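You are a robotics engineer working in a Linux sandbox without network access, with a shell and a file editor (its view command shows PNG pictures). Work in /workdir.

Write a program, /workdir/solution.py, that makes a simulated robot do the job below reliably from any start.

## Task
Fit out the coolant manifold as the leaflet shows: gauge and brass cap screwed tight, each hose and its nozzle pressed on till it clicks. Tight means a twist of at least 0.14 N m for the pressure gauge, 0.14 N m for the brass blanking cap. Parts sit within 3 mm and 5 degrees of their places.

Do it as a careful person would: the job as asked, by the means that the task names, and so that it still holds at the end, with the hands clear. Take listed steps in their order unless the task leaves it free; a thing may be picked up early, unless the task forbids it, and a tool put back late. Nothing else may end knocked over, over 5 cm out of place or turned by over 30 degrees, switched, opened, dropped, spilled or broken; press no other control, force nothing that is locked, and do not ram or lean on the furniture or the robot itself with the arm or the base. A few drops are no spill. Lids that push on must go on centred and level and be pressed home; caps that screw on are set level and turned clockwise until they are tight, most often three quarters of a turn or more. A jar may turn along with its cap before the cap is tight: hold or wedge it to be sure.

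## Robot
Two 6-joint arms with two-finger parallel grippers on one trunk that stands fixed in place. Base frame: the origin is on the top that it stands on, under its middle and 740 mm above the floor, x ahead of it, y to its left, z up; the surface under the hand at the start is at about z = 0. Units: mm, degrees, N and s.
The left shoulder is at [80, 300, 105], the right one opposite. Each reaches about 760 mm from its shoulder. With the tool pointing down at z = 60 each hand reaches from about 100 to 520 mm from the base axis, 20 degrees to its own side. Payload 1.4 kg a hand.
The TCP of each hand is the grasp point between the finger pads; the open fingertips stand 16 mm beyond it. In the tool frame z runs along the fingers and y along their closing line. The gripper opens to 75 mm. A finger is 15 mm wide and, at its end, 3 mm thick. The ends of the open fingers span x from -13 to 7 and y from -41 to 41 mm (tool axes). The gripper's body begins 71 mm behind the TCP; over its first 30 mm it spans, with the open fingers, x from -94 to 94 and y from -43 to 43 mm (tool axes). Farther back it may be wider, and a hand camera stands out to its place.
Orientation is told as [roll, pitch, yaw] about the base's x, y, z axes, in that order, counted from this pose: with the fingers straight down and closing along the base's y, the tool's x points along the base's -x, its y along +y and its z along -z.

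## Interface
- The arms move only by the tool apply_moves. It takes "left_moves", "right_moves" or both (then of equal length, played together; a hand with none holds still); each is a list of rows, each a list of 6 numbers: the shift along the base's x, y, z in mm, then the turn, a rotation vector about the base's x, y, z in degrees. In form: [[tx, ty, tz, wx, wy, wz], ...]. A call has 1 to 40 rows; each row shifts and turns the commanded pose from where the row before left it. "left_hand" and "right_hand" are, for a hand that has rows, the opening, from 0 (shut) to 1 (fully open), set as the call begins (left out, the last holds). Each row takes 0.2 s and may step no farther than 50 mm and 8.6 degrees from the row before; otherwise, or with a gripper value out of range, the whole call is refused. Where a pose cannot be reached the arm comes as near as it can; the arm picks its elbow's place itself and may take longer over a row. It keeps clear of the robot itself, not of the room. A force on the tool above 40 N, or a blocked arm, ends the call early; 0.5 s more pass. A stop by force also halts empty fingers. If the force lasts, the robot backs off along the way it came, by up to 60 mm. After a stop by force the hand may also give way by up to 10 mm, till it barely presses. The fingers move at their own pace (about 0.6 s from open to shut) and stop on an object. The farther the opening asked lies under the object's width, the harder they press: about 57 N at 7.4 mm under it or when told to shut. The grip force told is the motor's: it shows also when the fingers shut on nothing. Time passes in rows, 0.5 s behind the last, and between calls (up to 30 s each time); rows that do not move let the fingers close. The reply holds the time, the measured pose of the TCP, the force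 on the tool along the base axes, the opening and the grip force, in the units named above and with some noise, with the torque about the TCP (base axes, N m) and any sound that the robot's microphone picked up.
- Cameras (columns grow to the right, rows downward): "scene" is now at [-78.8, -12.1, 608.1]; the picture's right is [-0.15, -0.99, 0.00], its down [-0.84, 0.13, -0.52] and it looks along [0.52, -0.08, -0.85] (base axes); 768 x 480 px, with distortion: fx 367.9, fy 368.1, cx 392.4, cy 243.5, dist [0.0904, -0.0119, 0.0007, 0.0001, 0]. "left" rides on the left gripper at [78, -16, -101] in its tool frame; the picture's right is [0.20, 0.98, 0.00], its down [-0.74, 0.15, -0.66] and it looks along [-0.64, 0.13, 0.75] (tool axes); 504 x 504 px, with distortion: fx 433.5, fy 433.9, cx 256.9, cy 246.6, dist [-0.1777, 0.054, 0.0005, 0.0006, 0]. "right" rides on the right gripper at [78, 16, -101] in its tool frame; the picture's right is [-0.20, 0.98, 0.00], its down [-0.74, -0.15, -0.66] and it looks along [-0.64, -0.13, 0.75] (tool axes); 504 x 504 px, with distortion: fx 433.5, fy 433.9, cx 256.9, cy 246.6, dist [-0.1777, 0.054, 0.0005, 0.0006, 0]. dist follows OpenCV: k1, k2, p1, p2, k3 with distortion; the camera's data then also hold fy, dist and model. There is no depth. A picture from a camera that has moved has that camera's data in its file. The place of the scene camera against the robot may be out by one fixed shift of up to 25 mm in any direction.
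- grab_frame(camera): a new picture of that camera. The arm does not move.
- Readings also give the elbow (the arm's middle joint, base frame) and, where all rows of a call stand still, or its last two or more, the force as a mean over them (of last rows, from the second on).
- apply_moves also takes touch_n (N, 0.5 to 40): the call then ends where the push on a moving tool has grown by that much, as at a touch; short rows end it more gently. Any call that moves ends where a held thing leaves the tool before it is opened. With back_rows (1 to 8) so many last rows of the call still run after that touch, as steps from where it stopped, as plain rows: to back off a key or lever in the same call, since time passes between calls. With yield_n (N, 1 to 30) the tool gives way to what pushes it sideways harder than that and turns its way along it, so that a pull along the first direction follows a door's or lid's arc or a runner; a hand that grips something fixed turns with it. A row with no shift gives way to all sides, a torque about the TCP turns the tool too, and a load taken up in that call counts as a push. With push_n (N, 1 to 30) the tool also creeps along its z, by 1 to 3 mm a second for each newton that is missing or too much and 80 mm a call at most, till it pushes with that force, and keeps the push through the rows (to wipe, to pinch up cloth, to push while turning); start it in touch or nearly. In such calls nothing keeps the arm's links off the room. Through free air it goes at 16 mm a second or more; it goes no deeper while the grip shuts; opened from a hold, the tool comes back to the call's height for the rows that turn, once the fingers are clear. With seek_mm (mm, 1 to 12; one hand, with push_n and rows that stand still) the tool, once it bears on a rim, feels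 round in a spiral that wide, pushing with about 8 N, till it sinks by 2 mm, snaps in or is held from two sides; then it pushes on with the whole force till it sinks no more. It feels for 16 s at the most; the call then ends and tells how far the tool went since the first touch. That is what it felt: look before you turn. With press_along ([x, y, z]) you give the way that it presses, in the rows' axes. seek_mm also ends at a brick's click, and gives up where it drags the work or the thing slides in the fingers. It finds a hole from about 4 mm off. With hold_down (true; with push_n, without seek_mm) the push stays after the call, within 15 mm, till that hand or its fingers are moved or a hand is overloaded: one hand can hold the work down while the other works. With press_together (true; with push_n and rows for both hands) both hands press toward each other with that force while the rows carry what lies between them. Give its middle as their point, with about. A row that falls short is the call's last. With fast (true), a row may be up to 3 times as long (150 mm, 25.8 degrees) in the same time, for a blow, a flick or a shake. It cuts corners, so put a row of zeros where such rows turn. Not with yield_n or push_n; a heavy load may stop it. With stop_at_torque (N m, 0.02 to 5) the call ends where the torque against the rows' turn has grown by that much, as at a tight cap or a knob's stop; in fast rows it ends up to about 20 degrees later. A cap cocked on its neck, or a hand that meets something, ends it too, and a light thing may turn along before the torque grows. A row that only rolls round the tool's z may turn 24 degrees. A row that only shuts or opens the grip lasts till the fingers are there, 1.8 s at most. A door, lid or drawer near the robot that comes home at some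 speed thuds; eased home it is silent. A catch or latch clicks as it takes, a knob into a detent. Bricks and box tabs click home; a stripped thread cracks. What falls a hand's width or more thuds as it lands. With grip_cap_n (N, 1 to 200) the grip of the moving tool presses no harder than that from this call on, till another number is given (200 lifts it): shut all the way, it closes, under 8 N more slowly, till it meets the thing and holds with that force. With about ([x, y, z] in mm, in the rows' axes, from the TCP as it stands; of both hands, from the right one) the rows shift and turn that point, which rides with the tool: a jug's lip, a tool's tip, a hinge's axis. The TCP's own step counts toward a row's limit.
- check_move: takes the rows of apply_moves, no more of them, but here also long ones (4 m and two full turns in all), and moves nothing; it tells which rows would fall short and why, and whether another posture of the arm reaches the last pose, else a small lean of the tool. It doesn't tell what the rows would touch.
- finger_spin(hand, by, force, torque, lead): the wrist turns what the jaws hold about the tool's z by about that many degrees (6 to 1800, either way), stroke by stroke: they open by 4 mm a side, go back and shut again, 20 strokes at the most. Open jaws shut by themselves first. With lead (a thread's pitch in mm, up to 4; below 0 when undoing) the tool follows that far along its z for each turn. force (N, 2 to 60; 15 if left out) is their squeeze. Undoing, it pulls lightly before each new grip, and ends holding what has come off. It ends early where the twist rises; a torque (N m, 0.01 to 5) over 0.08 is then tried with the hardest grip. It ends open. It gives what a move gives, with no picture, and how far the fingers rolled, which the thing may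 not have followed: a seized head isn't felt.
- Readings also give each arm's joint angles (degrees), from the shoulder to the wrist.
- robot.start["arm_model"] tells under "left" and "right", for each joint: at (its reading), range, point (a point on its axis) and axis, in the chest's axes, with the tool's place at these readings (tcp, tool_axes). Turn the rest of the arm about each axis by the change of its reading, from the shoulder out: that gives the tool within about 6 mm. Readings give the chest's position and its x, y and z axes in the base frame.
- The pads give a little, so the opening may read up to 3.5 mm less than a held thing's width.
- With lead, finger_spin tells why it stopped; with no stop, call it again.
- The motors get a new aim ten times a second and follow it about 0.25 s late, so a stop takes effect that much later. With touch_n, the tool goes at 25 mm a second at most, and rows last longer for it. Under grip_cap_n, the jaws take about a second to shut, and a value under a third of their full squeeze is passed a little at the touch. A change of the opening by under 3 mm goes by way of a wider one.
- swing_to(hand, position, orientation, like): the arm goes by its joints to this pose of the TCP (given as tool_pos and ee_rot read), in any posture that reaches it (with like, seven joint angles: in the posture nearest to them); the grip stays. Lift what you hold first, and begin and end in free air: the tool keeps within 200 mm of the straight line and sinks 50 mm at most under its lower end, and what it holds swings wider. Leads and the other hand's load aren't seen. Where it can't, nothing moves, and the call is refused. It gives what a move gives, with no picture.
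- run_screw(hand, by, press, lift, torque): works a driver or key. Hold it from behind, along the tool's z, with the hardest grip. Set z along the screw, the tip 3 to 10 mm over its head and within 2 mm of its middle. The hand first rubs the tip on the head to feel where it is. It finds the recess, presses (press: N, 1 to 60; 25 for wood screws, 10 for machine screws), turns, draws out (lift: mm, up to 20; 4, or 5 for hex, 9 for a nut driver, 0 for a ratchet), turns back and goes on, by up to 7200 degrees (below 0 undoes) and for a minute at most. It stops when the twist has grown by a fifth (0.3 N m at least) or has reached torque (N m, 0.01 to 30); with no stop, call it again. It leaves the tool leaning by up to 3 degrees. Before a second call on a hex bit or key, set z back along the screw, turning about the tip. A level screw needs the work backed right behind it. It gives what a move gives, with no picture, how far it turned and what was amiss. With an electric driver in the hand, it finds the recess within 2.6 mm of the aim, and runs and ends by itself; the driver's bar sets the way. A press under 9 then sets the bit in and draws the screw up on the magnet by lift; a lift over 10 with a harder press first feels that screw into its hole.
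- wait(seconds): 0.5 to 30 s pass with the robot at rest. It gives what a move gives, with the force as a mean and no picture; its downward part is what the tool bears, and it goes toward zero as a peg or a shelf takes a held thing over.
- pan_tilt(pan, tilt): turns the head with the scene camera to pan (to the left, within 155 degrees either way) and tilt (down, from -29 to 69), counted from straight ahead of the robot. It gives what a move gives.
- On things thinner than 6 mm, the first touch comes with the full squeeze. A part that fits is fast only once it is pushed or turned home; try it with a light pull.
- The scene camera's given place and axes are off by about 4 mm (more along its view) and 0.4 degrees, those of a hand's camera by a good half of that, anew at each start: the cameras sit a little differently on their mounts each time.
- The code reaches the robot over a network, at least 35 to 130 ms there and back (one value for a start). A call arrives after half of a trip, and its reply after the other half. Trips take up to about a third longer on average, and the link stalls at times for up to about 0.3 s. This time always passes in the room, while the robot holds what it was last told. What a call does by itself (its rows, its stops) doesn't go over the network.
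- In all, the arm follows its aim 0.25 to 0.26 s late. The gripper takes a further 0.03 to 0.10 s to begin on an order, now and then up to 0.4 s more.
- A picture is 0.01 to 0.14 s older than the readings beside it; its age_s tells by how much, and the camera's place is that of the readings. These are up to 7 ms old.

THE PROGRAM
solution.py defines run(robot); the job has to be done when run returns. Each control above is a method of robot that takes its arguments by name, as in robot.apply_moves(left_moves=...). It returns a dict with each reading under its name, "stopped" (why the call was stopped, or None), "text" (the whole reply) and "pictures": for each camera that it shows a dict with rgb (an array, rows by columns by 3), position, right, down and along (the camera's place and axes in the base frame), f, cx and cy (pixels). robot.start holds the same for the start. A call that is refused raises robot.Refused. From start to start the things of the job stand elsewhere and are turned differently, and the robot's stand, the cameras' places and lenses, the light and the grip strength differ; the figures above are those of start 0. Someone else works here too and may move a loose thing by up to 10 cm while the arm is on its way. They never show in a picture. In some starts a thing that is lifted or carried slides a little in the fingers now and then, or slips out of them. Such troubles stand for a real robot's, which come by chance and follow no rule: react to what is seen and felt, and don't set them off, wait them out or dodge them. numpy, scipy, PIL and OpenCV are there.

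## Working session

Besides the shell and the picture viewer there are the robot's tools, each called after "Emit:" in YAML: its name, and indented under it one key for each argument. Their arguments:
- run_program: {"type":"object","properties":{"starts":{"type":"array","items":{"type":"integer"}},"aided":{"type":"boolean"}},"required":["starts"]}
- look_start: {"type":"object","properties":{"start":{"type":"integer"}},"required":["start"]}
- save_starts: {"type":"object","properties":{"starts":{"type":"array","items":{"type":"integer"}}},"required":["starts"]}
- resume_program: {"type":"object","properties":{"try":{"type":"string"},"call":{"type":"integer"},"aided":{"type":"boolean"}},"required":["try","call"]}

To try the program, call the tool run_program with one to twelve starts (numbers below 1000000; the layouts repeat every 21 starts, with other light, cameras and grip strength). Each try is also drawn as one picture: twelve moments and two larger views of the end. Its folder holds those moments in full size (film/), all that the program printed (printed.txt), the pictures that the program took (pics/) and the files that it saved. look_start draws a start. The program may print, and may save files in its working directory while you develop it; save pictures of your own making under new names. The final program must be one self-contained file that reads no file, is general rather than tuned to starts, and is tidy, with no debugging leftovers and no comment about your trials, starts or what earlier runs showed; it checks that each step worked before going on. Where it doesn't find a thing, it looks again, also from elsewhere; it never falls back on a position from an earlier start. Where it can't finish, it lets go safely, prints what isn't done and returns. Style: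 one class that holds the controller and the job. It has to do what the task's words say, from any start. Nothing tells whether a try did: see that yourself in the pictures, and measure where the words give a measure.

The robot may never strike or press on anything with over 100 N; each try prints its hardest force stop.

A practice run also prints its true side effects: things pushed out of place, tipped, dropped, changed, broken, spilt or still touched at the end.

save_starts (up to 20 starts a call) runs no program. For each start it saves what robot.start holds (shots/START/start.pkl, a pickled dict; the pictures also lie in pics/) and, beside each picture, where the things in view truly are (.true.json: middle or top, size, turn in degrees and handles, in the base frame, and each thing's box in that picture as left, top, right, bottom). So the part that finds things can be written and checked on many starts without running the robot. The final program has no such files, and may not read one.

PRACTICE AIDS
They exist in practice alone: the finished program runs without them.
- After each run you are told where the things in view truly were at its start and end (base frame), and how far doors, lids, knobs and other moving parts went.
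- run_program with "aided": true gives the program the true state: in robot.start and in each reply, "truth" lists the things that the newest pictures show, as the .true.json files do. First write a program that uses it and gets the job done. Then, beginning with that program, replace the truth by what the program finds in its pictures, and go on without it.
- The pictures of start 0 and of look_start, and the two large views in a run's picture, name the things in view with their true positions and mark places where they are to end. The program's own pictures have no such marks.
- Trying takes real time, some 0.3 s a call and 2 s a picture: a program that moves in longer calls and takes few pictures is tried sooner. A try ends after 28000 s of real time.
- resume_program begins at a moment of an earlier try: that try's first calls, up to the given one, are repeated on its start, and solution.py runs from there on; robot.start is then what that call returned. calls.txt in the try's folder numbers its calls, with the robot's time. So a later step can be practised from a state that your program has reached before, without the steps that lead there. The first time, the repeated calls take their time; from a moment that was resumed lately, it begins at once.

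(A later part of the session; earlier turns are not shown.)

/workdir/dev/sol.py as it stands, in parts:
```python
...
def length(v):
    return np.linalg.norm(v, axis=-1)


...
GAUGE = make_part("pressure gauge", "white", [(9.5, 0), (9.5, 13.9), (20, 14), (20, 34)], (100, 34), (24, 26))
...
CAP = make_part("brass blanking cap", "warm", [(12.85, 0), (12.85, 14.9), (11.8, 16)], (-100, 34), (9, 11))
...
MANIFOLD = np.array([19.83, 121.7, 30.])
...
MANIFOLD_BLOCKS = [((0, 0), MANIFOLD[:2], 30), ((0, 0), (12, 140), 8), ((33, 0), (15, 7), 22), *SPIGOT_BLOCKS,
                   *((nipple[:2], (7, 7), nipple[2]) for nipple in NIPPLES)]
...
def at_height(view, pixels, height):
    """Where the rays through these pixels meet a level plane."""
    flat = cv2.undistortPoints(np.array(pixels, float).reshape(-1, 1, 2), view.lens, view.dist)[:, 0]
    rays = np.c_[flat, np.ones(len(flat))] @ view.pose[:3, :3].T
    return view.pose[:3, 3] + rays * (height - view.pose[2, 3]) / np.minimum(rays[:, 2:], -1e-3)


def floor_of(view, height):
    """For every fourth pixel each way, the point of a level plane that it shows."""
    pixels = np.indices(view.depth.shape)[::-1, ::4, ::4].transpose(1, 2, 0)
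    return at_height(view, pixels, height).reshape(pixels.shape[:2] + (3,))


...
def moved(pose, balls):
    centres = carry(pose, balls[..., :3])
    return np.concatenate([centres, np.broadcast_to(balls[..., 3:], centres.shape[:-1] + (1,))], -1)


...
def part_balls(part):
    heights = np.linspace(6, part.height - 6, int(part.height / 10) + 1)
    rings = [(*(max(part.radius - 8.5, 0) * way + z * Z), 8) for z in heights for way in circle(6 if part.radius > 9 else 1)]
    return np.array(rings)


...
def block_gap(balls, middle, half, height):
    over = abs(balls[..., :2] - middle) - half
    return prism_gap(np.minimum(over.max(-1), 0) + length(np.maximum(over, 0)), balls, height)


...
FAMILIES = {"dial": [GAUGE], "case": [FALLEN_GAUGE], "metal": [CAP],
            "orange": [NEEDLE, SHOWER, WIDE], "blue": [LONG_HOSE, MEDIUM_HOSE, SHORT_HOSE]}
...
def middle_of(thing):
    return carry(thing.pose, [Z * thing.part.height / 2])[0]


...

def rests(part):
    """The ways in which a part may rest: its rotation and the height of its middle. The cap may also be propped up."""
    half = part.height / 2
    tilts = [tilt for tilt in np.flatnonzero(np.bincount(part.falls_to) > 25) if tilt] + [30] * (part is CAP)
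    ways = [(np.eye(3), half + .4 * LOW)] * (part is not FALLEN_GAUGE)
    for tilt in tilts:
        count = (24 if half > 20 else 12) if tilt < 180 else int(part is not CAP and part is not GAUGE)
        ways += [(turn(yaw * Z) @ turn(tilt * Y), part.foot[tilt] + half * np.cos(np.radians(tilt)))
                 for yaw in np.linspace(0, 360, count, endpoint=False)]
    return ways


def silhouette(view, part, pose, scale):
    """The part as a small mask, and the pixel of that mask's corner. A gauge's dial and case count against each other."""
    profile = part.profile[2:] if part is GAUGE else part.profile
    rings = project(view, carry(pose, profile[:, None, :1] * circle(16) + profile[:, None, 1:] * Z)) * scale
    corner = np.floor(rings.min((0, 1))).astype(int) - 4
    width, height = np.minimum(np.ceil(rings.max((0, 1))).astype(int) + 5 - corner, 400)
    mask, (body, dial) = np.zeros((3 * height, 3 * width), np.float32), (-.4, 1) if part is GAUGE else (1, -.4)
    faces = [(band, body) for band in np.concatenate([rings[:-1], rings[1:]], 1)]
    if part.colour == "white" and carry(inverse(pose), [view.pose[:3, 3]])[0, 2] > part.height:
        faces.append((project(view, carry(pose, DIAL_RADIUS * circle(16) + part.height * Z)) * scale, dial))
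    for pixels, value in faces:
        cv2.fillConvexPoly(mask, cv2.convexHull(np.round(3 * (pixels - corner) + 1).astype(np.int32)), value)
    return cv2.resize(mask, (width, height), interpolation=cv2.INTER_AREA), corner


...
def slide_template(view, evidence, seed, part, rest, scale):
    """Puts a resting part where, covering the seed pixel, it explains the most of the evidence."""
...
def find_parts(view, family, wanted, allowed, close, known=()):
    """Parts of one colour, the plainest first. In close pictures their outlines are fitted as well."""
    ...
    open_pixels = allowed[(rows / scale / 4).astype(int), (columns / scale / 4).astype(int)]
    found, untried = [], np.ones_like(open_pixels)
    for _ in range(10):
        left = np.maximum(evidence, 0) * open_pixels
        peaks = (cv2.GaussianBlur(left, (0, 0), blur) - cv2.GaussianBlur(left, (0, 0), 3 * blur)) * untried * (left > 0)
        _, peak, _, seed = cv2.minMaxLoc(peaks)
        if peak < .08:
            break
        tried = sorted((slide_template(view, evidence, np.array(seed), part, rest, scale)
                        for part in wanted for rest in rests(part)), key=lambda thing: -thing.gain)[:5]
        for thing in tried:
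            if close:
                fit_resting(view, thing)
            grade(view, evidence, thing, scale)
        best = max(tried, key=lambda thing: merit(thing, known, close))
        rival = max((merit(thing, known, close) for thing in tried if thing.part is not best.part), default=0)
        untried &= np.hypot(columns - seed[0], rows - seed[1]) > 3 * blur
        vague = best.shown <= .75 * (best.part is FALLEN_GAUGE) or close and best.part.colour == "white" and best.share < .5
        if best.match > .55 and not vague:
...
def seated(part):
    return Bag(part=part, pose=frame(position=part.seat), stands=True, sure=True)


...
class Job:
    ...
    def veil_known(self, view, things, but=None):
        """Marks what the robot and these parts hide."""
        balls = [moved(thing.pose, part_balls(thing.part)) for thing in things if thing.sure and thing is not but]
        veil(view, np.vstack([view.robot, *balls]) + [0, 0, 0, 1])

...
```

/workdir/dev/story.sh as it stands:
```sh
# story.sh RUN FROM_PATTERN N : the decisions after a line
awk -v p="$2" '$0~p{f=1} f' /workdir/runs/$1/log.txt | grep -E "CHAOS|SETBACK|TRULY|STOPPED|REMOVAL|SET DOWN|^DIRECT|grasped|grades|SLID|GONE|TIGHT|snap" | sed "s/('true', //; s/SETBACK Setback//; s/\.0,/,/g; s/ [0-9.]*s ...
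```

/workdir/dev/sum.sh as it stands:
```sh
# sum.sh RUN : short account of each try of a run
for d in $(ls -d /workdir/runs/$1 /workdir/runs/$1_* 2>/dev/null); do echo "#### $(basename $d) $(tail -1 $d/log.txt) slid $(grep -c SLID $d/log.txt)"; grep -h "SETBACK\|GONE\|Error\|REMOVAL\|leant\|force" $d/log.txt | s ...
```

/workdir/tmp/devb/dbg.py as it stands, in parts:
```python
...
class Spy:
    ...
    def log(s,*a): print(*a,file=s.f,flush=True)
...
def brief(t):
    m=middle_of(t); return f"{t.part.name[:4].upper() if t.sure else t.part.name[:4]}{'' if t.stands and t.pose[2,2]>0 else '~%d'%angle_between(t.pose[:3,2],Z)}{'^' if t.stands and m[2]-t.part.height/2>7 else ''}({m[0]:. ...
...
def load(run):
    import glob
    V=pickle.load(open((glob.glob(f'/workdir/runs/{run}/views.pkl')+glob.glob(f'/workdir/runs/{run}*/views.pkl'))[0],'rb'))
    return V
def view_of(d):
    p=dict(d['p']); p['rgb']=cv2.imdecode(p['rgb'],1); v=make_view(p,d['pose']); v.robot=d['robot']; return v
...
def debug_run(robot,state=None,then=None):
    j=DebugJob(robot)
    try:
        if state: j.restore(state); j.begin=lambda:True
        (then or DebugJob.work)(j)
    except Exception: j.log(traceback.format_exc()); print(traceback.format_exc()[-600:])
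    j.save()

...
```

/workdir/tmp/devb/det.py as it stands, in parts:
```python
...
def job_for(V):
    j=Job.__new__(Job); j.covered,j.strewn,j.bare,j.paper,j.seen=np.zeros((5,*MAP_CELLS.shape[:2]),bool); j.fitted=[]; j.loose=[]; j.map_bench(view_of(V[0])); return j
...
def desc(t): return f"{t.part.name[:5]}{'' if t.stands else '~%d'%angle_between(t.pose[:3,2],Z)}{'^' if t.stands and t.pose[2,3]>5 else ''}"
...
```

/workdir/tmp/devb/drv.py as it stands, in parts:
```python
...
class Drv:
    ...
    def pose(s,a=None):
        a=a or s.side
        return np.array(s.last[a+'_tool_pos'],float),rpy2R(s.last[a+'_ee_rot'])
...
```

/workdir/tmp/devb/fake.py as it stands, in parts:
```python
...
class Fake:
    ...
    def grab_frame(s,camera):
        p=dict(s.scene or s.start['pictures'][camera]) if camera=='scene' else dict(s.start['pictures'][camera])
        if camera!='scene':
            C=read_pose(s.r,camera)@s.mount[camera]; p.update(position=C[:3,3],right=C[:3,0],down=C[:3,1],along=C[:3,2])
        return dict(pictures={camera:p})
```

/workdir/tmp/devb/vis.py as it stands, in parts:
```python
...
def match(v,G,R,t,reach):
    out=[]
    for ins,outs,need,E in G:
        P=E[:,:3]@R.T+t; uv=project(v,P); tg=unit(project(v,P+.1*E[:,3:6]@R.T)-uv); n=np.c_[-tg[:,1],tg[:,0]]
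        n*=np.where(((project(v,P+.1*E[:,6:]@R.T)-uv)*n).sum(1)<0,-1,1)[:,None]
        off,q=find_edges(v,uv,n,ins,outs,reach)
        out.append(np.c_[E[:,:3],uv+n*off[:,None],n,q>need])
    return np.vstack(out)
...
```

View /workdir/tmp/m.png

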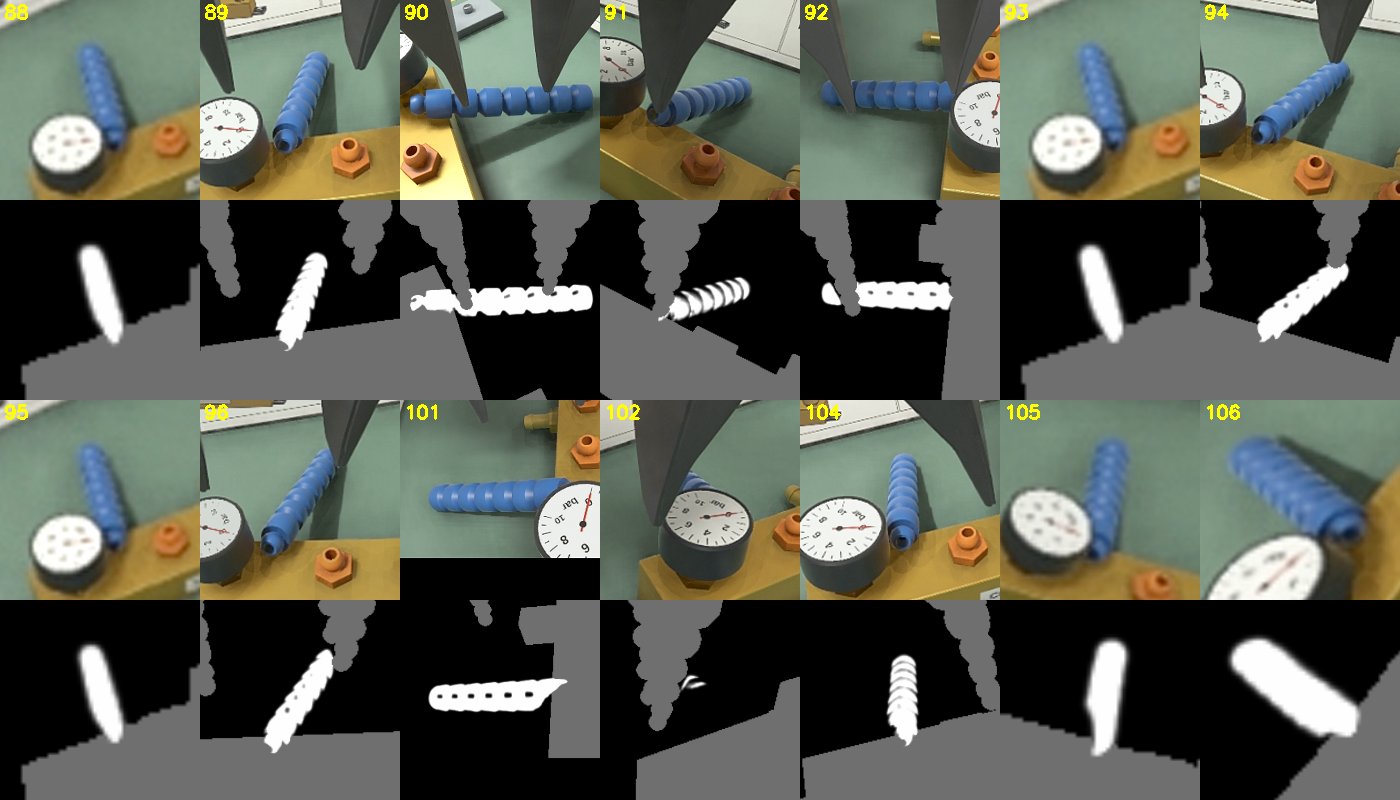

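```bash
cd /workdir/dev && cp -r src /workdir/tmp/src_042 && cat ed.py && cat build.sh && python - <<'E'
p='/workdir/dev/src/f_find.py'; s=open(p).read()
def sub(a,b):
    global s
    assert s.count(a)==1,a; s=s.replace(a,b)
sub('''def rests(part):
    """The ways in which a part may rest: its rotation and the height of its middle. The cap may also be propped up."""
    half = part.height / 2
    tilts = [tilt for tilt in np.flatnonzero(np.bincount(part.falls_to) > 25) if tilt] + [30] * (part is CAP)
''','''def rests(part, by_manifold):
    """The ways in which a part may rest: its rotation and the height of its middle.

    The cap may also be propped up, and a hose may lie with either end on the manifold.
    """
    half = part.height / 2
    tilts = [tilt for tilt in np.flatnonzero(np.bincount(part.falls_to) > 25) if tilt] + [30] * (part is CAP)
    if by_manifold and part.colour == "blue":
        tilts += list(np.degrees(np.arccos(np.array([1, -1]) * MANIFOLD[2] / (part.height - 12))).astype(int))
''')
sub('''def silhouette(view''','''def is_borne(thing):
    """A hose that slants must touch the manifold."""
    slants = thing.part.colour == "blue" and .2 < abs(thing.pose[2, 2]) < .99
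    return not slants or abs(block_gap(moved(thing.pose, part_balls(thing.part)), *MANIFOLD_BLOCKS[0])) < 6


def silhouette(view''')
sub('''        tried = sorted((slide_template(view, evidence, np.array(seed), part, rest, scale)
                        for part in wanted for rest in rests(part)), key=lambda thing: -thing.gain)[:5]
''','''        by_manifold = close and (abs(at_height(view, np.array(seed) / scale, 20)[0, :2]) < MANIFOLD[:2] + 100).all()
        tried = [slide_template(view, evidence, np.array(seed), part, rest, scale)
                 for part in wanted for rest in rests(part, by_manifold)]
        tried = sorted(filter(is_borne, tried), key=lambda thing: -thing.gain)[:5]
''')
open(p,'w').write(s)
E
sh build.sh; grep -n "rests(" sol.py *.py | sort -u | head; python t53.py 043_start115 blue 393 -155 26 85 180 2>&1 | tail -20
```

```text
def sub(f,a,b,n=1):
    f='/workdir/dev/'+f; s=open(f).read(); assert s.count(a)==n,(f,a,s.count(a)); open(f,'w').write(s.replace(a,b))
def method(f,name,text):
    """replaces a method (or a top-level function) by text"""
    import re
    f='/workdir/dev/'+f; s=open(f).read(); m=re.search(r'^( *)def '+name+r'\(',s,re.M); ind=m.group(1)
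    e=re.search(r'\n\n+(?= {0,%d}\S)'%len(ind),s[m.start():]); end=m.start()+e.start()+1 if e else len(s)
    open(f,'w').write(s[:m.start()]+text.strip('\n')+'\n'+s[end:] if text else s[:m.start()]+s[end+1:])
cd /workdir; cat dev/src/[a-z]_*.py > dev/sol.py
det3.py:21:                tried=sorted((slide_template(v,ev,seed,q,rest,.5) for q in parts for rest in rests(q)),key=lambda t:-t.gain)[:5]
sol.py:720:def rests(part, by_manifold):
sol.py:856:                 for part in wanted for rest in rests(part, by_manifold)]
world [51.4 66.4 26. ]
88 scene room 107 medi(41,67|0.7) | 2
89 right room 107 medi~96(73,65|1.4) | 2
90 right room 107 LONG~69(53,63|1.7) | 1
91 right room 107 shor~80(78,68|1.1) | 1
92 right room 107 medi~108(54,60|1.6) shor~99(83,53|1.3) | 1
93 scene room 107 medi(41,67|0.7) | 2
94 right room 107 medi~97(72,68|1.3) | 2
95 scene room 107 medi(41,67|0.8) | 2
96 right room 107 medi~84(68,70|1.4) | 2
101 right room 107 medi~58(54,63|1.1) | 1
102 right room 107 | 2
104 right room 107 medi~82(67,63|1.4) | 1
105 scene room 104 medi~89(60,59|0.8) | 2
106 scene room 108 medi(40,65|0.8) | 2
```

```bash
cd /workdir/dev && cat > t80.py <<'E'
from det import *
import sol
r=sys.argv[1]; V=load(r); j=job_for(V); c=np.array([53,63,26.])
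B=sol.is_borne; G=sol.grade; log=[]
def g(view,ev,t,scale):
    x=G(view,ev,t,scale)
    if length(middle_of(t)-c)<45: print('    fit',desc(t),middle_of(t),'gain %.0f share %.2f match %.2f shown %.2f'%(t.gain,t.share,t.match,t.shown),'gap %.0f'%block_gap(moved(t.pose,part_balls(t.part)),*MANIFOLD_BLOCKS[0]))
    return x
def b(t):
    if length(middle_of(t)-c)<45: log.append((t.gain,desc(t),middle_of(t),round(float(block_gap(moved(t.pose,part_balls(t.part)),*MANIFOLD_BLOCKS[0]))),B(t)))
    return B(t)
sol.grade=g; sol.is_borne=b
for k in map(int,sys.argv[2:]):
    v=view_of(V[k]); j.veil_known(v,[seated(GAUGE),seated(CAP)]); floor=floor_of(v,15); print(k); log.clear()
    F=find_parts(v,'blue',FAMILIES['blue'],length(floor-c)<80,True)
    for x in sorted(log,key=lambda x:-x[0])[:7]: print('   ',round(x[0]),*x[1:])
    print([brief(t) for t in F])
E
python t80.py 043_start115 89 94 96 104 92 101
```

```text
89
    fit mediu~87 [66.1 67.7 10.2] gain 384 share 0.60 match 0.78 shown 0.95 gap 7
    fit mediu~93 [71.8 66.1  9.4] gain 378 share 0.58 match 0.75 shown 0.96 gap 13
    fit long ~88 [53.5 72.9  9.8] gain 341 share 0.52 match 0.74 shown 0.64 gap -19
    fit long ~92 [58.4 70.9  9.6] gain 353 share 0.50 match 0.78 shown 0.65 gap -14
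    fit long ~104 [55.8 65.5 22.4] gain 366 share 0.64 match 0.83 shown 0.79 gap -6
    fit mediu~87 [66.1 67.7 10.2] gain 384 share 0.60 match 0.78 shown 0.95 gap 7
    332 mediu~89 [64.  67.5  8.4] 4 True
    331 mediu~89 [69.6 65.9  8.5] 10 True
    322 short~37 [55.7 64.2 24.8] 19 False
    318 short~141 [49.5 67.5 22.3] 13 False
    315 mediu~63 [38.9 70.  25. ] -15 False
    313 short~37 [53.9 64.3 24.8] 20 False
    312 mediu~116 [42.2 70.5 21.3] -12 False
['medi~87(66,68|1.4)']
94
    fit long ~100 [52.4 67.7 22.1] gain 408 share 0.62 match 0.85 shown 0.73 gap -9
    fit mediu~65 [44.9 68.4 26.3] gain 394 share 0.38 match 0.81 shown 0.78 gap -7
    fit long ~75 [48.5 67.2 25.6] gain 408 share 0.70 match 0.85 shown 0.78 gap -5
    fit mediu~99 [50.3 69.2 21.6] gain 410 share 0.46 match 0.82 shown 0.83 gap -6
    fit mediu~97 [71.7 68.2  9.1] gain 413 share 0.61 match 0.71 shown 0.98 gap 13
    fit long ~75 [48.5 67.2 25.6] gain 408 share 0.70 match 0.85 shown 0.78 gap -5
    351 long ~108 [54.2 67.  21.5] -5 True
    337 mediu~63 [44.2 69.4 25. ] -5 True
    335 long ~71 [48.6 68.1 25. ] -3 True
    329 mediu~116 [50.  68.4 21.3] -4 True
    325 long ~108 [32.4 74.7 21.5] -19 False
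    324 mediu~89 [70.1 68.8  8.4] 10 True
    324 mediu~116 [47.3 70.4 21.3] -2 True
['long~75(48,67|1.5)']
96
    fit mediu~110 [47.8 70.9 21.4] gain 379 share 0.38 match 0.79 shown 0.82 gap -5
    fit mediu~59 [46.8 68.4 26. ] gain 372 share 0.39 match 0.78 shown 0.82 gap -1
    fit long ~103 [55.8 66.3 22.5] gain 384 share 0.71 match 0.83 shown 0.80 gap -6
    fit long ~75 [48.9 67.7 25. ] gain 380 share 0.68 match 0.83 shown 0.80 gap -5
    fit mediu~84 [67.8 69.7 10. ] gain 402 share 0.64 match 0.77 shown 0.98 gap 9
    fit mediu~84 [67.8 69.7 10. ] gain 402 share 0.64 match 0.77 shown 0.98 gap 9
    fit short~89 [22.  67.4  8.4] gain -52 share 0.00 match 0.24 shown 0.02 gap -6
    fit short~92 [17.7 83.7  7.9] gain -53 share 0.02 match 0.22 shown 0.01 gap -14
    334 mediu~116 [47.6 70.8 21.3] -1 True
    330 mediu~63 [44.5 69.7 25. ] -4 True
    327 long ~108 [54.4 67.3 21.5] -5 True
    318 long ~71 [49.7 67.5 25. ] -2 True
    317 mediu~89 [65.5 71.   8.5] 9 True
    311 mediu~89 [71.2 68.6  8.4] 15 True
    306 mediu~89 [69.3 69.9  8.4] 9 True
['medi~84(68,70|1.4)']
104
    fit short^ [45.8 65.1 35.7] gain 283 share 0.49 match 0.67 shown 1.00 gap 18
    fit mediu~82 [66.9 62.7 10.7] gain 325 share 0.59 match 0.80 shown 0.95 gap 7
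    fit mediu~89 [68.2 62.4  9.9] gain 314 share 0.58 match 0.81 shown 0.83 gap 8
    fit short~97 [72.8 61.4  9.7] gain 294 share 0.53 match 0.67 shown 1.00 gap 26
    fit short~81 [79.  60.2 10. ] gain 281 share 0.64 match 0.69 shown 1.00 gap 33
    fit mediu~82 [66.9 62.7 10.7] gain 325 share 0.59 match 0.80 shown 0.95 gap 7
    283 short [49.9 65.  29.2] 22 True
    273 short~37 [50.3 64.  24.8] 11 False
    270 short~141 [53.3 64.9 22.3] 14 False
    270 mediu~89 [63.4 64.   8.4] 3 True
    268 mediu~89 [67.2 63.2  8.4] 7 True
    249 short~37 [50.7 65.2 24.8] 13 False
    247 short~89 [73.  62.   8.5] 27 True
['medi~82(67,63|1.4)']
92
    fit mediu~70 [59.4 64.1 26.7] gain 680 share 0.42 match 0.81 shown 0.84 gap 3
    fit mediu~108 [54.4 60.1 22.2] gain 639 share 0.90 match 0.85 shown 0.81 gap -3
    fit mediu~61 [51.8 62.7 25.8] gain 639 share 0.67 match 0.87 shown 0.88 gap 4
    fit long ~70 [54.3 62.6 25.5] gain 664 share 0.88 match 0.86 shown 0.70 gap 0
    fit mediu~79 [58.1 49.9  9.1] gain 641 share 0.30 match 0.71 shown 0.83 gap -2
    fit long ~70 [54.3 62.6 25.5] gain 664 share 0.88 match 0.86 shown 0.70 gap 0
    586 mediu~63 [58.4 63.1 25. ] 5 True
    582 mediu~116 [52.7 59.3 21.3] -1 True
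    571 mediu~62 [51. 62. 25.] 2 True
    564 mediu~116 [43.1 57.9 21.3] -11 False
    512 long ~71 [54.2 62.4 25. ] -1 True
    508 mediu~89 [57.3 49.7  8.5] -4 True
    506 mediu~89 [56.2 49.6  8.4] -5 True
['long~70(54,63|1.7)']
101
    fit mediu~83 [64.2 56.3 12.2] gain 988 share 0.40 match 0.66 shown 1.00 gap 3
    fit mediu~95 [68.4 55.3 10. ] gain 964 share 0.35 match 0.63 shown 1.00 gap 7
    fit mediu~58 [54.1 62.8 24. ] gain 986 share 0.44 match 0.70 shown 0.95 gap 1
    fit long ~94 [54.6 55.  10.4] gain 975 share 0.35 match 0.67 shown 0.77 gap -20
    fit mediu~125 [54.3 61.1 21.1] gain 953 share 0.42 match 0.66 shown 0.99 gap 3
    fit mediu~58 [54.1 62.8 24. ] gain 986 share 0.44 match 0.70 shown 0.95 gap 1
    847 mediu~89 [63.8 55.2  8.4] 3 True
    838 mediu~89 [67.1 55.2  8.4] 6 True
    832 mediu~62 [53.3 63.2 25. ] -3 True
    830 long ~89 [54.3 54.2  8.5] -16 True
    826 mediu~116 [53.7 61.2 21.3] -3 True
    824 long ~89 [50.1 54.3  8.5] -16 True
    816 long ~71 [37.  62.4 25. ] -21 False
['medi~58(54,63|1.1)']
```

```bash
cd /workdir/dev && ls /workdir/runs/*/views.pkl | wc -l && ls /workdir/runs/*/views.pkl | cut -d/ -f4 | cut -d_ -f1 | uniq -c | xargs && cat > t81.py <<'E'
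"""old against new finder on close looks that show blue near the manifold"""
from dbg import *
import glob,re
R=sol.rests
for r in sys.argv[1:]:
    L=open(f'/workdir/runs/{r}/log.txt').read().split('\n'); ks=[]; fitted=[]
    for a,b in zip(L,L[1:]):
        m=re.match(r'\d+ view (\d+)',a)
        if m and b.startswith('   found'):
            hs=re.findall(r'(long|medi|shor)\S*?\((-?\d+),(-?\d+)',b,re.I)
            if any(abs(int(x))<125 and abs(int(y))<225 for _,x,y in hs): ks.append((int(m.group(1)),hs))
    if not ks: continue
    V=load(r); j=Job.__new__(Job)
    for k,hs in ks:
        v=view_of(V[k]); floor=floor_of(v,15); C=np.array([[int(x),int(y),15] for _,x,y in hs if abs(int(x))<125 and abs(int(y))<225],float)
        allowed=length(floor[...,None,:]-C).min(-1)<60; out=[]
        j.veil_known(v,[seated(GAUGE),seated(CAP)])
        for f in (lambda p,b:R(p,False),R):
            sol.rests=f; out.append(' '.join(brief(t) for t in find_parts(v,'blue',FAMILIES['blue'],allowed,True) if length((middle_of(t)-C)[:,:2]).min()<40))
        print('SAME' if out[0]==out[1] else 'DIFF',r,k,out[0],*(['->',out[1]] if out[0]!=out[1] else []),flush=True)
E
A=$(ls /workdir/runs/0[34]*/views.pkl | cut -d/ -f4); N=$(echo "$A" | wc -l); export OMP_NUM_THREADS=1 OPENBLAS_NUM_THREADS=1
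(timeout 560 python t81.py $(echo "$A" | awk 'NR%2==0' | tac) > /workdir/tmp/r0.txt 2>&1 &) ; timeout 560 python t81.py $(echo "$A" | awk 'NR%2==1' | tac) > /workdir/tmp/r1.txt 2>&1; sleep 5; cat /workdir/tmp/r[01].txt | cut -d' ' -f1 | sort | uniq -c; grep -h DIFF /workdir/tmp/r[01].txt | head -50; tail -qn1 /workdir/tmp/r[01].txt
```

```text
128
1 006 1 007 1 008 1 009 1 010 1 011 1 012 1 013 1 014 1 015 1 016 1 018 1 019 10 020 10 021 1 022 1 023 1 024 1 025 1 028 5 029 6 030 2 031 9 034 6 036 8 037 10 038 12 039 12 040 12 041 8 043
     33 DIFF
    530 SAME
DIFF 043_start115 90 long~86(54,72|1.2) shor(-62,107|1.5) shor~89(0,102|0.6) -> LONG~69(53,63|1.7) shor(-62,107|1.5)
DIFF 043_start115 92 long~75(57,52|1.4) shor(-60,106|1.5) -> long~70(54,63|1.7) shor(-60,106|1.5)
DIFF 043_start115 94 MEDI^(15,211|1.8) medi~80(68,69|1.4) SHOR(-61,107|1.6) -> MEDI^(15,211|1.8) long~75(48,67|1.5) SHOR(-61,107|1.6)
DIFF 043_start115 96 medi^(14,211|1.9) medi~91(72,68|1.4) shor^(-66,101|1.7) -> medi^(14,211|1.9) medi~84(68,70|1.4) shor^(-66,101|1.7)
DIFF 043_start115 101 medi(-54,118|1.8) medi~83(64,56|1.1) -> medi(-54,118|1.8) medi~58(54,63|1.1)
DIFF 043_start115 107 MEDI^(14,211|1.9) medi~78(69,69|1.5) SHOR(-61,107|1.6) -> MEDI^(14,211|1.9) medi~87(66,72|1.4) SHOR(-61,107|1.6)
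DIFF 043_start115 127 medi^(14,211|1.9) medi~87(65,73|1.4) shor(-61,107|1.7) -> medi^(14,211|1.9) long~107(57,67|1.6) shor(-61,107|1.7)
DIFF 043_start115 128 SHOR(-62,109|1.6) long~91(42,85|1.1) shor~93(80,66|1.4) MEDI^(14,211|1.8) -> SHOR(-62,109|1.6) LONG~69(53,64|1.7) MEDI^(14,211|1.8)
DIFF 043_start115 129 SHOR(-60,105|1.5) medi~102(56,45|1.3) -> SHOR(-60,105|1.5) medi~108(54,58|1.9)
DIFF 043_start115 130 long~76(56,48|1.2) -> long~70(54,61|1.8)
DIFF 043_start115 135 shor(-61,106|1.7) medi^(14,210|1.9) medi~96(73,66|1.4) -> shor(-61,106|1.7) medi^(14,210|1.9) long~106(58,65|1.6)
DIFF 043_start115 140 medi~81(67,55|1.0) shor~97(14,42|0.8) shor~89(-66,112|1.7) -> medi~60(53,64|1.1) shor~89(-66,112|1.7)
DIFF 043_start115 146 MEDI^(14,211|1.9) medi~80(69,69|1.4) SHOR(-61,107|1.6) -> MEDI^(14,211|1.9) long~105(57,66|1.5) SHOR(-61,107|1.6)
DIFF 043_start115 153 medi~74(69,52|1.4) -> long~66(57,64|1.6)
DIFF 043_start115 160 shor(-62,106|1.7) MEDI^(15,211|1.9) medi~82(70,69|1.4) -> shor(-62,106|1.7) MEDI^(15,211|1.9) medi~87(68,70|1.4)
DIFF 043_start115 162 MEDI^(15,211|1.9) medi~85(69,69|1.3) shor(-61,107|1.6) -> MEDI^(15,211|1.9) medi~85(65,71|1.3) shor(-61,107|1.6)
DIFF 043_start115 164 MEDI^(14,211|1.8) medi~83(68,68|1.4) shor(-61,107|1.6) -> MEDI^(14,211|1.8) long~106(58,65|1.6) shor(-61,107|1.6)
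DIFF 043_start115 176 SHOR(-62,109|1.5) MEDI^(13,212|1.8) long~96(56,79|1.4) -> SHOR(-62,109|1.5) MEDI^(13,212|1.8) LONG~69(53,65|1.7)
DIFF 043_start115 179 long~77(60,79|1.3) shor(-61,108|1.4) -> LONG~71(54,68|1.6) shor(-61,108|1.4)
DIFF 043_start115 180 medi~85(65,67|1.4) -> long~69(53,65|1.7)
DIFF 043_start115 183 long~76(55,54|1.2) shor(-61,107|1.4) -> medi~107(53,61|1.7) shor(-61,107|1.4)
DIFF 043_start115 185 MEDI^(15,211|1.8) medi~94(72,68|1.4) SHOR(-61,107|1.5) -> MEDI^(15,211|1.8) long~105(56,66|1.6) SHOR(-61,107|1.5)
DIFF 043_start115 187 MEDI^(14,211|1.9) medi~84(69,69|1.4) shor(-61,107|1.7) -> MEDI^(14,211|1.9) long~106(58,66|1.5) shor(-61,107|1.7)
DIFF 043_start115 194 long~81(50,53|1.0) long~93(-70,46|1.1) -> long~69(53,64|1.8)
DIFF 043_start115 200 shor^(19,220|1.2) medi~91(68,74|1.4) SHOR(-61,107|1.6) shor~73(30,238|1.2) -> shor^(19,220|1.2) long~105(57,67|1.6) SHOR(-61,107|1.6) shor~73(30,238|1.2)
DIFF 043_start115 201 long~82(57,76|1.2) medi(-61,107|1.3) shor~89(4,105|0.7) -> LONG~70(54,64|1.7) medi(-61,107|1.3)
DIFF 043_start115 203 medi~95(69,53|1.3) -> shor~89(73,55|1.2)
DIFF 043_start115 209 long~83(51,56|1.1) shor~92(-32,40|1.0) -> long~69(53,63|1.8)
DIFF 043_start115 212 medi~75(66,53|1.5) -> long~69(53,65|1.9)
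DIFF 043_start115 229 shor(-61,107|1.5) shor~83(33,80|1.1) -> shor(-61,107|1.5) shor~145(39,72|1.1)
DIFF 043_start115 238 long~75(53,53|1.5) -> long~70(53,63|1.8)
DIFF 043_start115 240 long~77(54,50|1.2) -> long~70(53,64|1.8)
DIFF 041_start98 34 medi^(28,195|1.7) shor~87(45,56|0.8) -> medi^(28,195|1.7) medi~61(35,48|1.0)
SAME 039_start74 27 LONG^(102,220|1.8)
SAME 030_start0 17 shor(61,60|1.7)
```

```bash
cd /workdir && grep -n "CHAOS\|SETBACK\|STATE\|==== LOCATE" runs/043_start115/log.txt | cut -c1-140 | sed -n 1,60p; ls runs/043_start115 | head -50; grep -n "state=" dev/*.py | head
```

```text
16:==== LOCATE pressure gauge
17:STATE st21.pkl call 21
52:CHAOS pressure gauge row 4 of 10 foot [-40.9  54.3  78.2] tilt 2
55:SETBACK Setback('the move was stopped: chaos')
56:STATE st47.pkl call 47
59:==== LOCATE pressure gauge
60:STATE st49.pkl call 49
110:==== LOCATE pressure gauge
111:STATE st83.pkl call 83
154:==== LOCATE pressure gauge
155:STATE st110.pkl call 110
277:==== LOCATE brass blanking cap
278:STATE st219.pkl call 219
315:SETBACK Setback('the move was stopped: stopped in row 24 (right hand): the held thing left the tool; the commanded pose is now the measu
316:STATE st244.pkl call 244
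319:==== LOCATE brass blanking cap
320:STATE st246.pkl call 246
363:CHAOS brass blanking cap row 25 of 39 foot [-90.3  39.3  57.4] tilt 46
366:SETBACK Setback('the move was stopped: chaos')
367:STATE st275.pkl call 275
370:==== LOCATE brass blanking cap
371:STATE st277.pkl call 277
412:==== LOCATE brass blanking cap
413:STATE st302.pkl call 302
468:==== LOCATE brass blanking cap
469:STATE st338.pkl call 338
484:SETBACK Setback('it is not where it was')
485:STATE st348.pkl call 348
488:==== LOCATE brass blanking cap
489:STATE st350.pkl call 350
590:==== LOCATE medium hose
591:STATE st436.pkl call 436
606:==== LOCATE short hose
607:STATE st445.pkl call 445
618:==== LOCATE needle nozzle
619:STATE st451.pkl call 451
630:==== LOCATE shower nozzle
631:STATE st457.pkl call 457
642:==== LOCATE wide nozzle
643:STATE st463.pkl call 463
654:==== LOCATE long hose
655:STATE st469.pkl call 469
688:CHAOS long hose row 12 of 19 foot [57.4 39.8 82.4] tilt 1
691:SETBACK Setback('the move was stopped: chaos')
692:STATE st495.pkl call 495
695:==== LOCATE long hose
696:STATE st497.pkl call 497
836:SETBACK Setback('it is not to be found')
837:STATE st615.pkl call 615
840:==== LOCATE long hose
841:STATE st617.pkl call 617
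973:SETBACK Setback('it is not to be found')
974:STATE st721.pkl call 721
977:==== LOCATE long hose
978:STATE st723.pkl call 723
1060:SETBACK Setback('it is not where it was')
1061:STATE st784.pkl call 784
1064:==== LOCATE long hose
1065:STATE st786.pkl call 786
1225:SETBACK Setback('it is not to be found')
calls.txt
film
film.png
log.txt
pics
printed.txt
solution.py
st1021.pkl
st1023.pkl
st1052.pkl
st1085.pkl
st110.pkl
st1121.pkl
st1165.pkl
st1184.pkl
st1203.pkl
st1222.pkl
st21.pkl
st219.pkl
st244.pkl
st246.pkl
st275.pkl
st277.pkl
st302.pkl
st338.pkl
st348.pkl
st350.pkl
st436.pkl
st445.pkl
st451.pkl
st457.pkl
st463.pkl
st469.pkl
st47.pkl
st49.pkl
st495.pkl
st497.pkl
st615.pkl
st617.pkl
st721.pkl
st723.pkl
st784.pkl
st786.pkl
st83.pkl
st911.pkl
st913.pkl
st951.pkl
st989.pkl
views.pkl
dev/dbg.py:134:def debug_run(robot,state=None,then=None):
dev/dbg.py:148:    j.reading=j.spy.r.r; j.restore(f'/workdir/runs/{run}/{state}.pkl'); j.state=lambda n:None
dev/exp.py:7:    def __init__(s,robot,state=None):
dev/t61.py:9:    L=open(f).read().split('\n'); V=None; state=None; up=None; first=False; lean=''; held=None
dev/t61.py:11:        if l.startswith('STATE'): state=l.split()[1]
dev/t61.py:27:            out.append(dict(run=run,k=k,state=state,name=name,prior=pose,first=was,lean=lean,kind=l.split()[0],step=step,tilt=int(t.group(2)),centre=carry(d['toworld'],[centre])[0],d={x:d[x] for x in('p','pose','robot','tool','opening','kind','placed')}))
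```

```bash
cd /workdir && cat > solution.py <<'E'
import sys; sys.path.insert(0,'/workdir/dev')
from dbg import *
def run(robot): debug_run(robot,'/workdir/runs/043_start115/st497.pkl')
E
```

```text
(no output)
```

Emit:
resume_program:
  try: "043_start115"
  call: 497
  aided: true

```text
start 115: the program crashed; ended at 906 s after 0 calls; force stops 0; side effects: none; picture: runs/044_start115/film.png
truly, at the start (base frame, mm): pressure gauge middle [248.0, -170.0, 17.0], turned 132.0 degrees; brass blanking cap middle [432.0, -255.0, 8.0], turned -123.0 degrees; long coolant hose middle [407.0, -5.0, 63.0], turned -84.0 degrees; medium coolant hose middle [354.0, -10.0, 49.0], turned -84.0 degrees; short coolant hose middle [279.0, -113.0, 25.0], turned 159.0 degrees; needle nozzle middle [173.0, -326.0, 20.0], turned 169.0 degrees; yellow collet middle [419.0, 182.0, 23.0], turned -90.0 degrees; blue collet middle [363.0, 182.0, 23.0], turned -90.0 degrees; blue collet middle [307.0, 182.0, 23.0], turned -90.0 degrees; knurled collet nut middle [255.0, 289.0, 11.0], turned -90.0 degrees; nozzle peg board middle [340.0, -425.0, 9.0], turned -90.0 degrees; knurled collet nut middle [255.0, 363.0, 11.0], turned -90.0 degrees; ball stylus middle [419.0, 128.0, 47.0], turned -90.0 degrees; spot drill middle [363.0, 128.0, 43.0], turned -90.0 degrees; collet block middle [335.0, 155.0, 9.0], turned -90.0 degrees; yellow collet middle [251.0, 182.0, 23.0], turned -90.0 degrees
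truly, at the end (base frame, mm): pressure gauge middle [340.0, -120.0, 51.0], turned 32.0 degrees; brass blanking cap middle [340.0, -320.0, 42.0], turned -21.0 degrees; long coolant hose middle [393.0, -155.0, 26.0], turned 34.0 degrees; medium coolant hose middle [354.0, -10.0, 49.0], turned -84.0 degrees; short coolant hose middle [279.0, -113.0, 25.0], turned 159.0 degrees; needle nozzle middle [173.0, -326.0, 20.0], turned 169.0 degrees; shower nozzle middle [296.0, -509.0, 16.0], turned 5.0 degrees; wide nozzle middle [391.0, -492.0, 14.0], turned 43.0 degrees; hose peg board middle [327.0, -13.0, 9.0], turned -84.0 degrees; nozzle peg board middle [340.0, -425.0, 9.0], turned -90.0 degrees; coolant manifold leaflet middle [593.0, -161.0, 133.0], turned -83.0 degrees; spot drill middle [363.0, 128.0, 43.0], turned -90.0 degrees; engraving point middle [307.0, 128.0, 42.0], turned -90.0 degrees; edge finder middle [251.0, 128.0, 45.0], turned -90.0 degrees; ball stylus middle [419.0, 128.0, 47.0], turned -90.0 degrees; collet block middle [335.0, 155.0, 9.0], turned -90.0 degrees
Traceback (most recent call last):
  File "solution.py", line 3, in run
    def run(robot): debug_run(robot,'/workdir/runs/043_start115/st497.pkl')
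                    ~~~~~~~~~^^^^^^^^^^^^^^^^^^^^^^^^^^^^^^^^^^^^^^^^^^^^^^
  File "/workdir/dev/dbg.py", line 135, in debug_run
    j=DebugJob(robot)
  File "/workdir/dev/dbg.py", line 31, in __init__
    s.spy=Spy(robot); s.spy.job=s; super().__init__(s.spy); s.views=[]; s.log=s.spy.log; s.mode=None; sol.fit_part=s.spy_fit; sol.grade=s.spy_grade; s.grades=[]
                                   ~~~~~~~~~~~~~~~~^^^^^^^
  File "/workdir/dev/sol.py", line 961, in __init__
    self.arms = [make_arm(robot.start, side) for side in ("left", "right")]
                 ~~~~~~~~^^^^^^^^^^^^^^^^^^^
  File "/workdir/dev/sol.py", line 130, in make_arm
    mount=inverse(read_pose(start, side)) @ read_camera(start["pictures"][side]),
                                                        ~~~~~~~~~~~~~~~~~^^^^^^
KeyError: 'left'
```

```bash
cd /workdir && cat > solution.py <<'E'
import sys; sys.path.insert(0,'/workdir/dev')
from dbg import *
def run(robot):
    robot.start['pictures']={c:robot.grab_frame(camera=c)['pictures'][c] for c in ('left','right')}
    debug_run(robot,'/workdir/runs/043_start115/st497.pkl')
E
sed -n 495,499p runs/043_start115/calls.txt | cut -c1-200
```

```text
495 903.0 s apply_moves
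496 904.0 s apply_moves
497 906.0 s apply_moves
498 906.3 s check_move
499 909.1 s apply_moves
```

Emit:
resume_program:
  try: "043_start115"
  call: 497
  aided: true

```text
start 115: the program ran to its end; ended at 1349 s after 286 calls; force stops 0; side effects: none; picture: runs/045_start115/film.png
truly, at the start (base frame, mm): pressure gauge middle [248.0, -170.0, 17.0], turned 132.0 degrees; brass blanking cap middle [432.0, -255.0, 8.0], turned -123.0 degrees; long coolant hose middle [407.0, -5.0, 63.0], turned -84.0 degrees; medium coolant hose middle [354.0, -10.0, 49.0], turned -84.0 degrees; short coolant hose middle [279.0, -113.0, 25.0], turned 159.0 degrees; needle nozzle middle [173.0, -326.0, 20.0], turned 169.0 degrees; yellow collet middle [419.0, 182.0, 23.0], turned -90.0 degrees; blue collet middle [363.0, 182.0, 23.0], turned -90.0 degrees; blue collet middle [307.0, 182.0, 23.0], turned -90.0 degrees; knurled collet nut middle [255.0, 289.0, 11.0], turned -90.0 degrees; nozzle peg board middle [340.0, -425.0, 9.0], turned -90.0 degrees; knurled collet nut middle [255.0, 363.0, 11.0], turned -90.0 degrees; ball stylus middle [419.0, 128.0, 47.0], turned -90.0 degrees; spot drill middle [363.0, 128.0, 43.0], turned -90.0 degrees; collet block middle [335.0, 155.0, 9.0], turned -90.0 degrees; yellow collet middle [251.0, 182.0, 23.0], turned -90.0 degrees
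truly, at the end (base frame, mm): pressure gauge middle [340.0, -120.0, 51.0], turned 32.0 degrees; brass blanking cap middle [340.0, -320.0, 42.0], turned -21.0 degrees; long coolant hose middle [340.0, -220.0, 89.0], turned -143.0 degrees; medium coolant hose middle [340.0, -178.0, 75.0], turned -165.0 degrees; short coolant hose middle [340.0, -262.0, 61.0], turned -152.0 degrees; needle nozzle middle [340.0, -220.0, 154.0], turned -71.0 degrees; shower nozzle middle [340.0, -178.0, 122.0], turned 125.0 degrees; wide nozzle middle [340.0, -262.0, 92.0], turned -128.0 degrees; blue collet middle [307.0, 182.0, 23.0], turned -90.0 degrees; blue collet middle [363.0, 182.0, 23.0], turned -90.0 degrees; knurled collet nut middle [255.0, 289.0, 11.0], turned -90.0 degrees; spot drill middle [363.0, 128.0, 43.0], turned -90.0 degrees; edge finder middle [251.0, 128.0, 45.0], turned -90.0 degrees; knurled collet nut middle [255.0, 363.0, 11.0], turned -90.0 degrees; engraving point middle [307.0, 128.0, 42.0], turned -90.0 degrees; yellow collet middle [251.0, 182.0, 23.0], turned -90.0 degrees
The manifold is fitted out.
```

```bash
cd /workdir && ls runs | tail -4 && sh dev/build.sh && diff dev/sol.py tmp/sol_042.py; grep -n -B3 -A3 "^# -* solid shapes" dev/sol.py; sh dev/story.sh 045_start115 LOCATE 14; sh dev/sum.sh 045_start115
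```

```text
043_start121
043_start122
044_start115
045_start115
720,724c720,721
< def rests(part, by_manifold):
<     """The ways in which a part may rest: its rotation and the height of its middle.
< 
<     The cap may also be propped up, and a hose may lie with either end on the manifold.
<     """
---
> def rests(part):
>     """The ways in which a part may rest: its rotation and the height of its middle. The cap may also be propped up."""
727,728d723
<     if by_manifold and part.colour == "blue":
<         tilts += list(np.degrees(np.arccos(np.array([1, -1]) * MANIFOLD[2] / (part.height - 12))).astype(int))
737,742d731
< def is_borne(thing):
<     """A hose that slants must touch the manifold."""
<     slants = thing.part.colour == "blue" and .2 < abs(thing.pose[2, 2]) < .99
<     return not slants or abs(block_gap(moved(thing.pose, part_balls(thing.part)), *MANIFOLD_BLOCKS[0])) < 6
< 
< 
854,857c843,844
<         by_manifold = close and (abs(at_height(view, np.array(seed) / scale, 20)[0, :2]) < MANIFOLD[:2] + 100).all()
<         tried = [slide_template(view, evidence, np.array(seed), part, rest, scale)
<                  for part in wanted for rest in rests(part, by_manifold)]
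<         tried = sorted(filter(is_borne, tried), key=lambda thing: -thing.gain)[:5]
---
>         tried = sorted((slide_template(view, evidence, np.array(seed), part, rest, scale)
>                         for part in wanted for rest in rests(part)), key=lambda thing: -thing.gain)[:5]
551-
552-
553-
554:# ---------------------------------------------------------------- solid shapes, as balls (x, y, z, radius)
555-
556-FINGER = [(14, -6, 3), (8, -12, 4), (0, -19, 5), (-9, -28, 6), (-19, -37, 8), (-30, -46, 12), (-42, -62, 18), (-54, -86, 22)]
557-FINGERTIP, PINCH = 15.5, np.array([-1.5, 0, 9])
DIRECT MEDI^(14,212|1.8) 29 cost 2.7 lean 54 h 48
DIRECT SHOR(-61,107|1.6) 40 cost 1.7 lean 42 h 32
DIRECT NEED(-168,-106|1.7) 16 cost 5.1 lean 20 h 13
DIRECT SHOW(-45,-290|1.9) 33 cost 2.5 lean 18 h 28
DIRECT WIDE(50,-274|1.8) 39 cost 4.9 lean 42 h 12
DIRECT LONG~70(54,67|1.7) 19 cost 57.4 lean -64 h 34
REMOVAL LONG~70(54,67|1.7) right 3 lean -46 h 44 to [-146.8   64.2    0. ] cost 17 detour 100
   grades share 0.45 match 0.50 shown 0.62 fill 0.20 | share 0.37 match -0.00 shown 0.50 fill 0.05 |
   grades share 0.39 match 0.63 shown 0.27 fill 0.32 | share 0.39 match -0.06 shown 0.07 fill 0.55 |
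   grasped lean -46 h 44
SET DOWN LONG(-144,68|1.5)
DIRECT LONG(-143,61|1.6) 39 cost 1.4 lean 35 h 51
   grades share 0.94 match 0.90 shown 1.00 fill 0.82 |
   grades share 0.59 match 0.84 shown 1.00 fill 0.69 |
#### 045_start115 real time 493 cpu 84 MB 289 slid 0
      1 REMOVAL LONG~70(54,67|1.7) right 3 lean -46 h 44 to [-146.8   64.2    0. ] cost 17 detour 100 8.5s
turned
needle [1.6 0.2] [340, -220, 154], 2 shower [0.2 0.4] [340, -178, 122], 0 wide [0.1 0.5] [340, -262, 92], 0
The manifold is fitted out.
```

View /workdir/runs/045_start115/film.png

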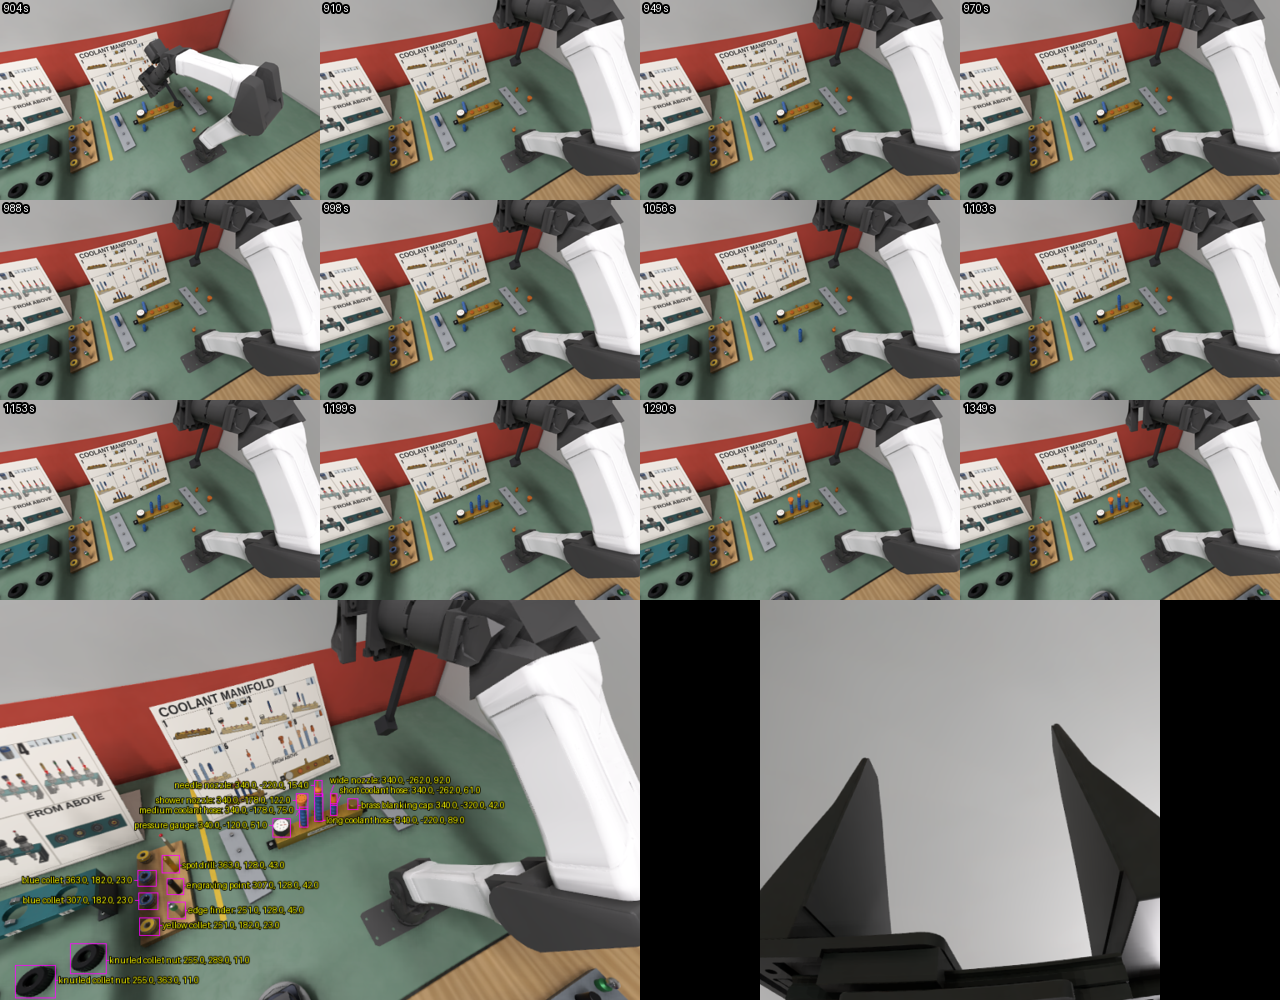

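```bash
cd /workdir && python - <<'E'
import glob,re
for f in sorted(glob.glob('dev/src/[a-z]_*.py')):
    s=open(f).read(); print(f,repr(s[:12]),repr(s[-24:]))
s=open('dev/src/d_vision.py').read(); e=open('dev/src/e_body.py').read()
open('dev/src/d_vision.py','w').write(s.rstrip('\n')+'\n'); open('dev/src/e_body.py','w').write('\n\n'+e.lstrip('\n'))
E
sh dev/build.sh && cp dev/sol.py solution.py && cp dev/sol.py tmp/sol_046.py && python -c "
import ast,re;s=open('solution.py').read();ast.parse(s);print(len(s.splitlines()),'lines; triple blanks',len(re.findall(r'\n\n\n\n',s)))" && diff solution.py tmp/sol_042.py | grep -c '^[<>]'
```

```text
dev/src/a_head.py '"""Fits out ' 'n\n\nX, Y, Z = np.eye(3)\n\n'
dev/src/b_geom.py '\n# ---------' 'eighted, miss) + pull)\n\n'
dev/src/c_things.py '\n# ---------' 'for nipple in NIPPLES)]\n'
dev/src/d_vision.py '\n# ---------' ' share\n    return best\n\n'
dev/src/e_body.py '\n\n# --------' '] - MAP_CORNER) / CELL)\n'
dev/src/f_find.py '\n\n# --------' '(best)\n    return found\n'
dev/src/j_job.py '\n\n# --------' 'ifold is not in sight")\n'
dev/src/k_job.py '\n    # -----' ':\n    Job(robot).work()\n'
1983 lines; triple blanks 0
22
```

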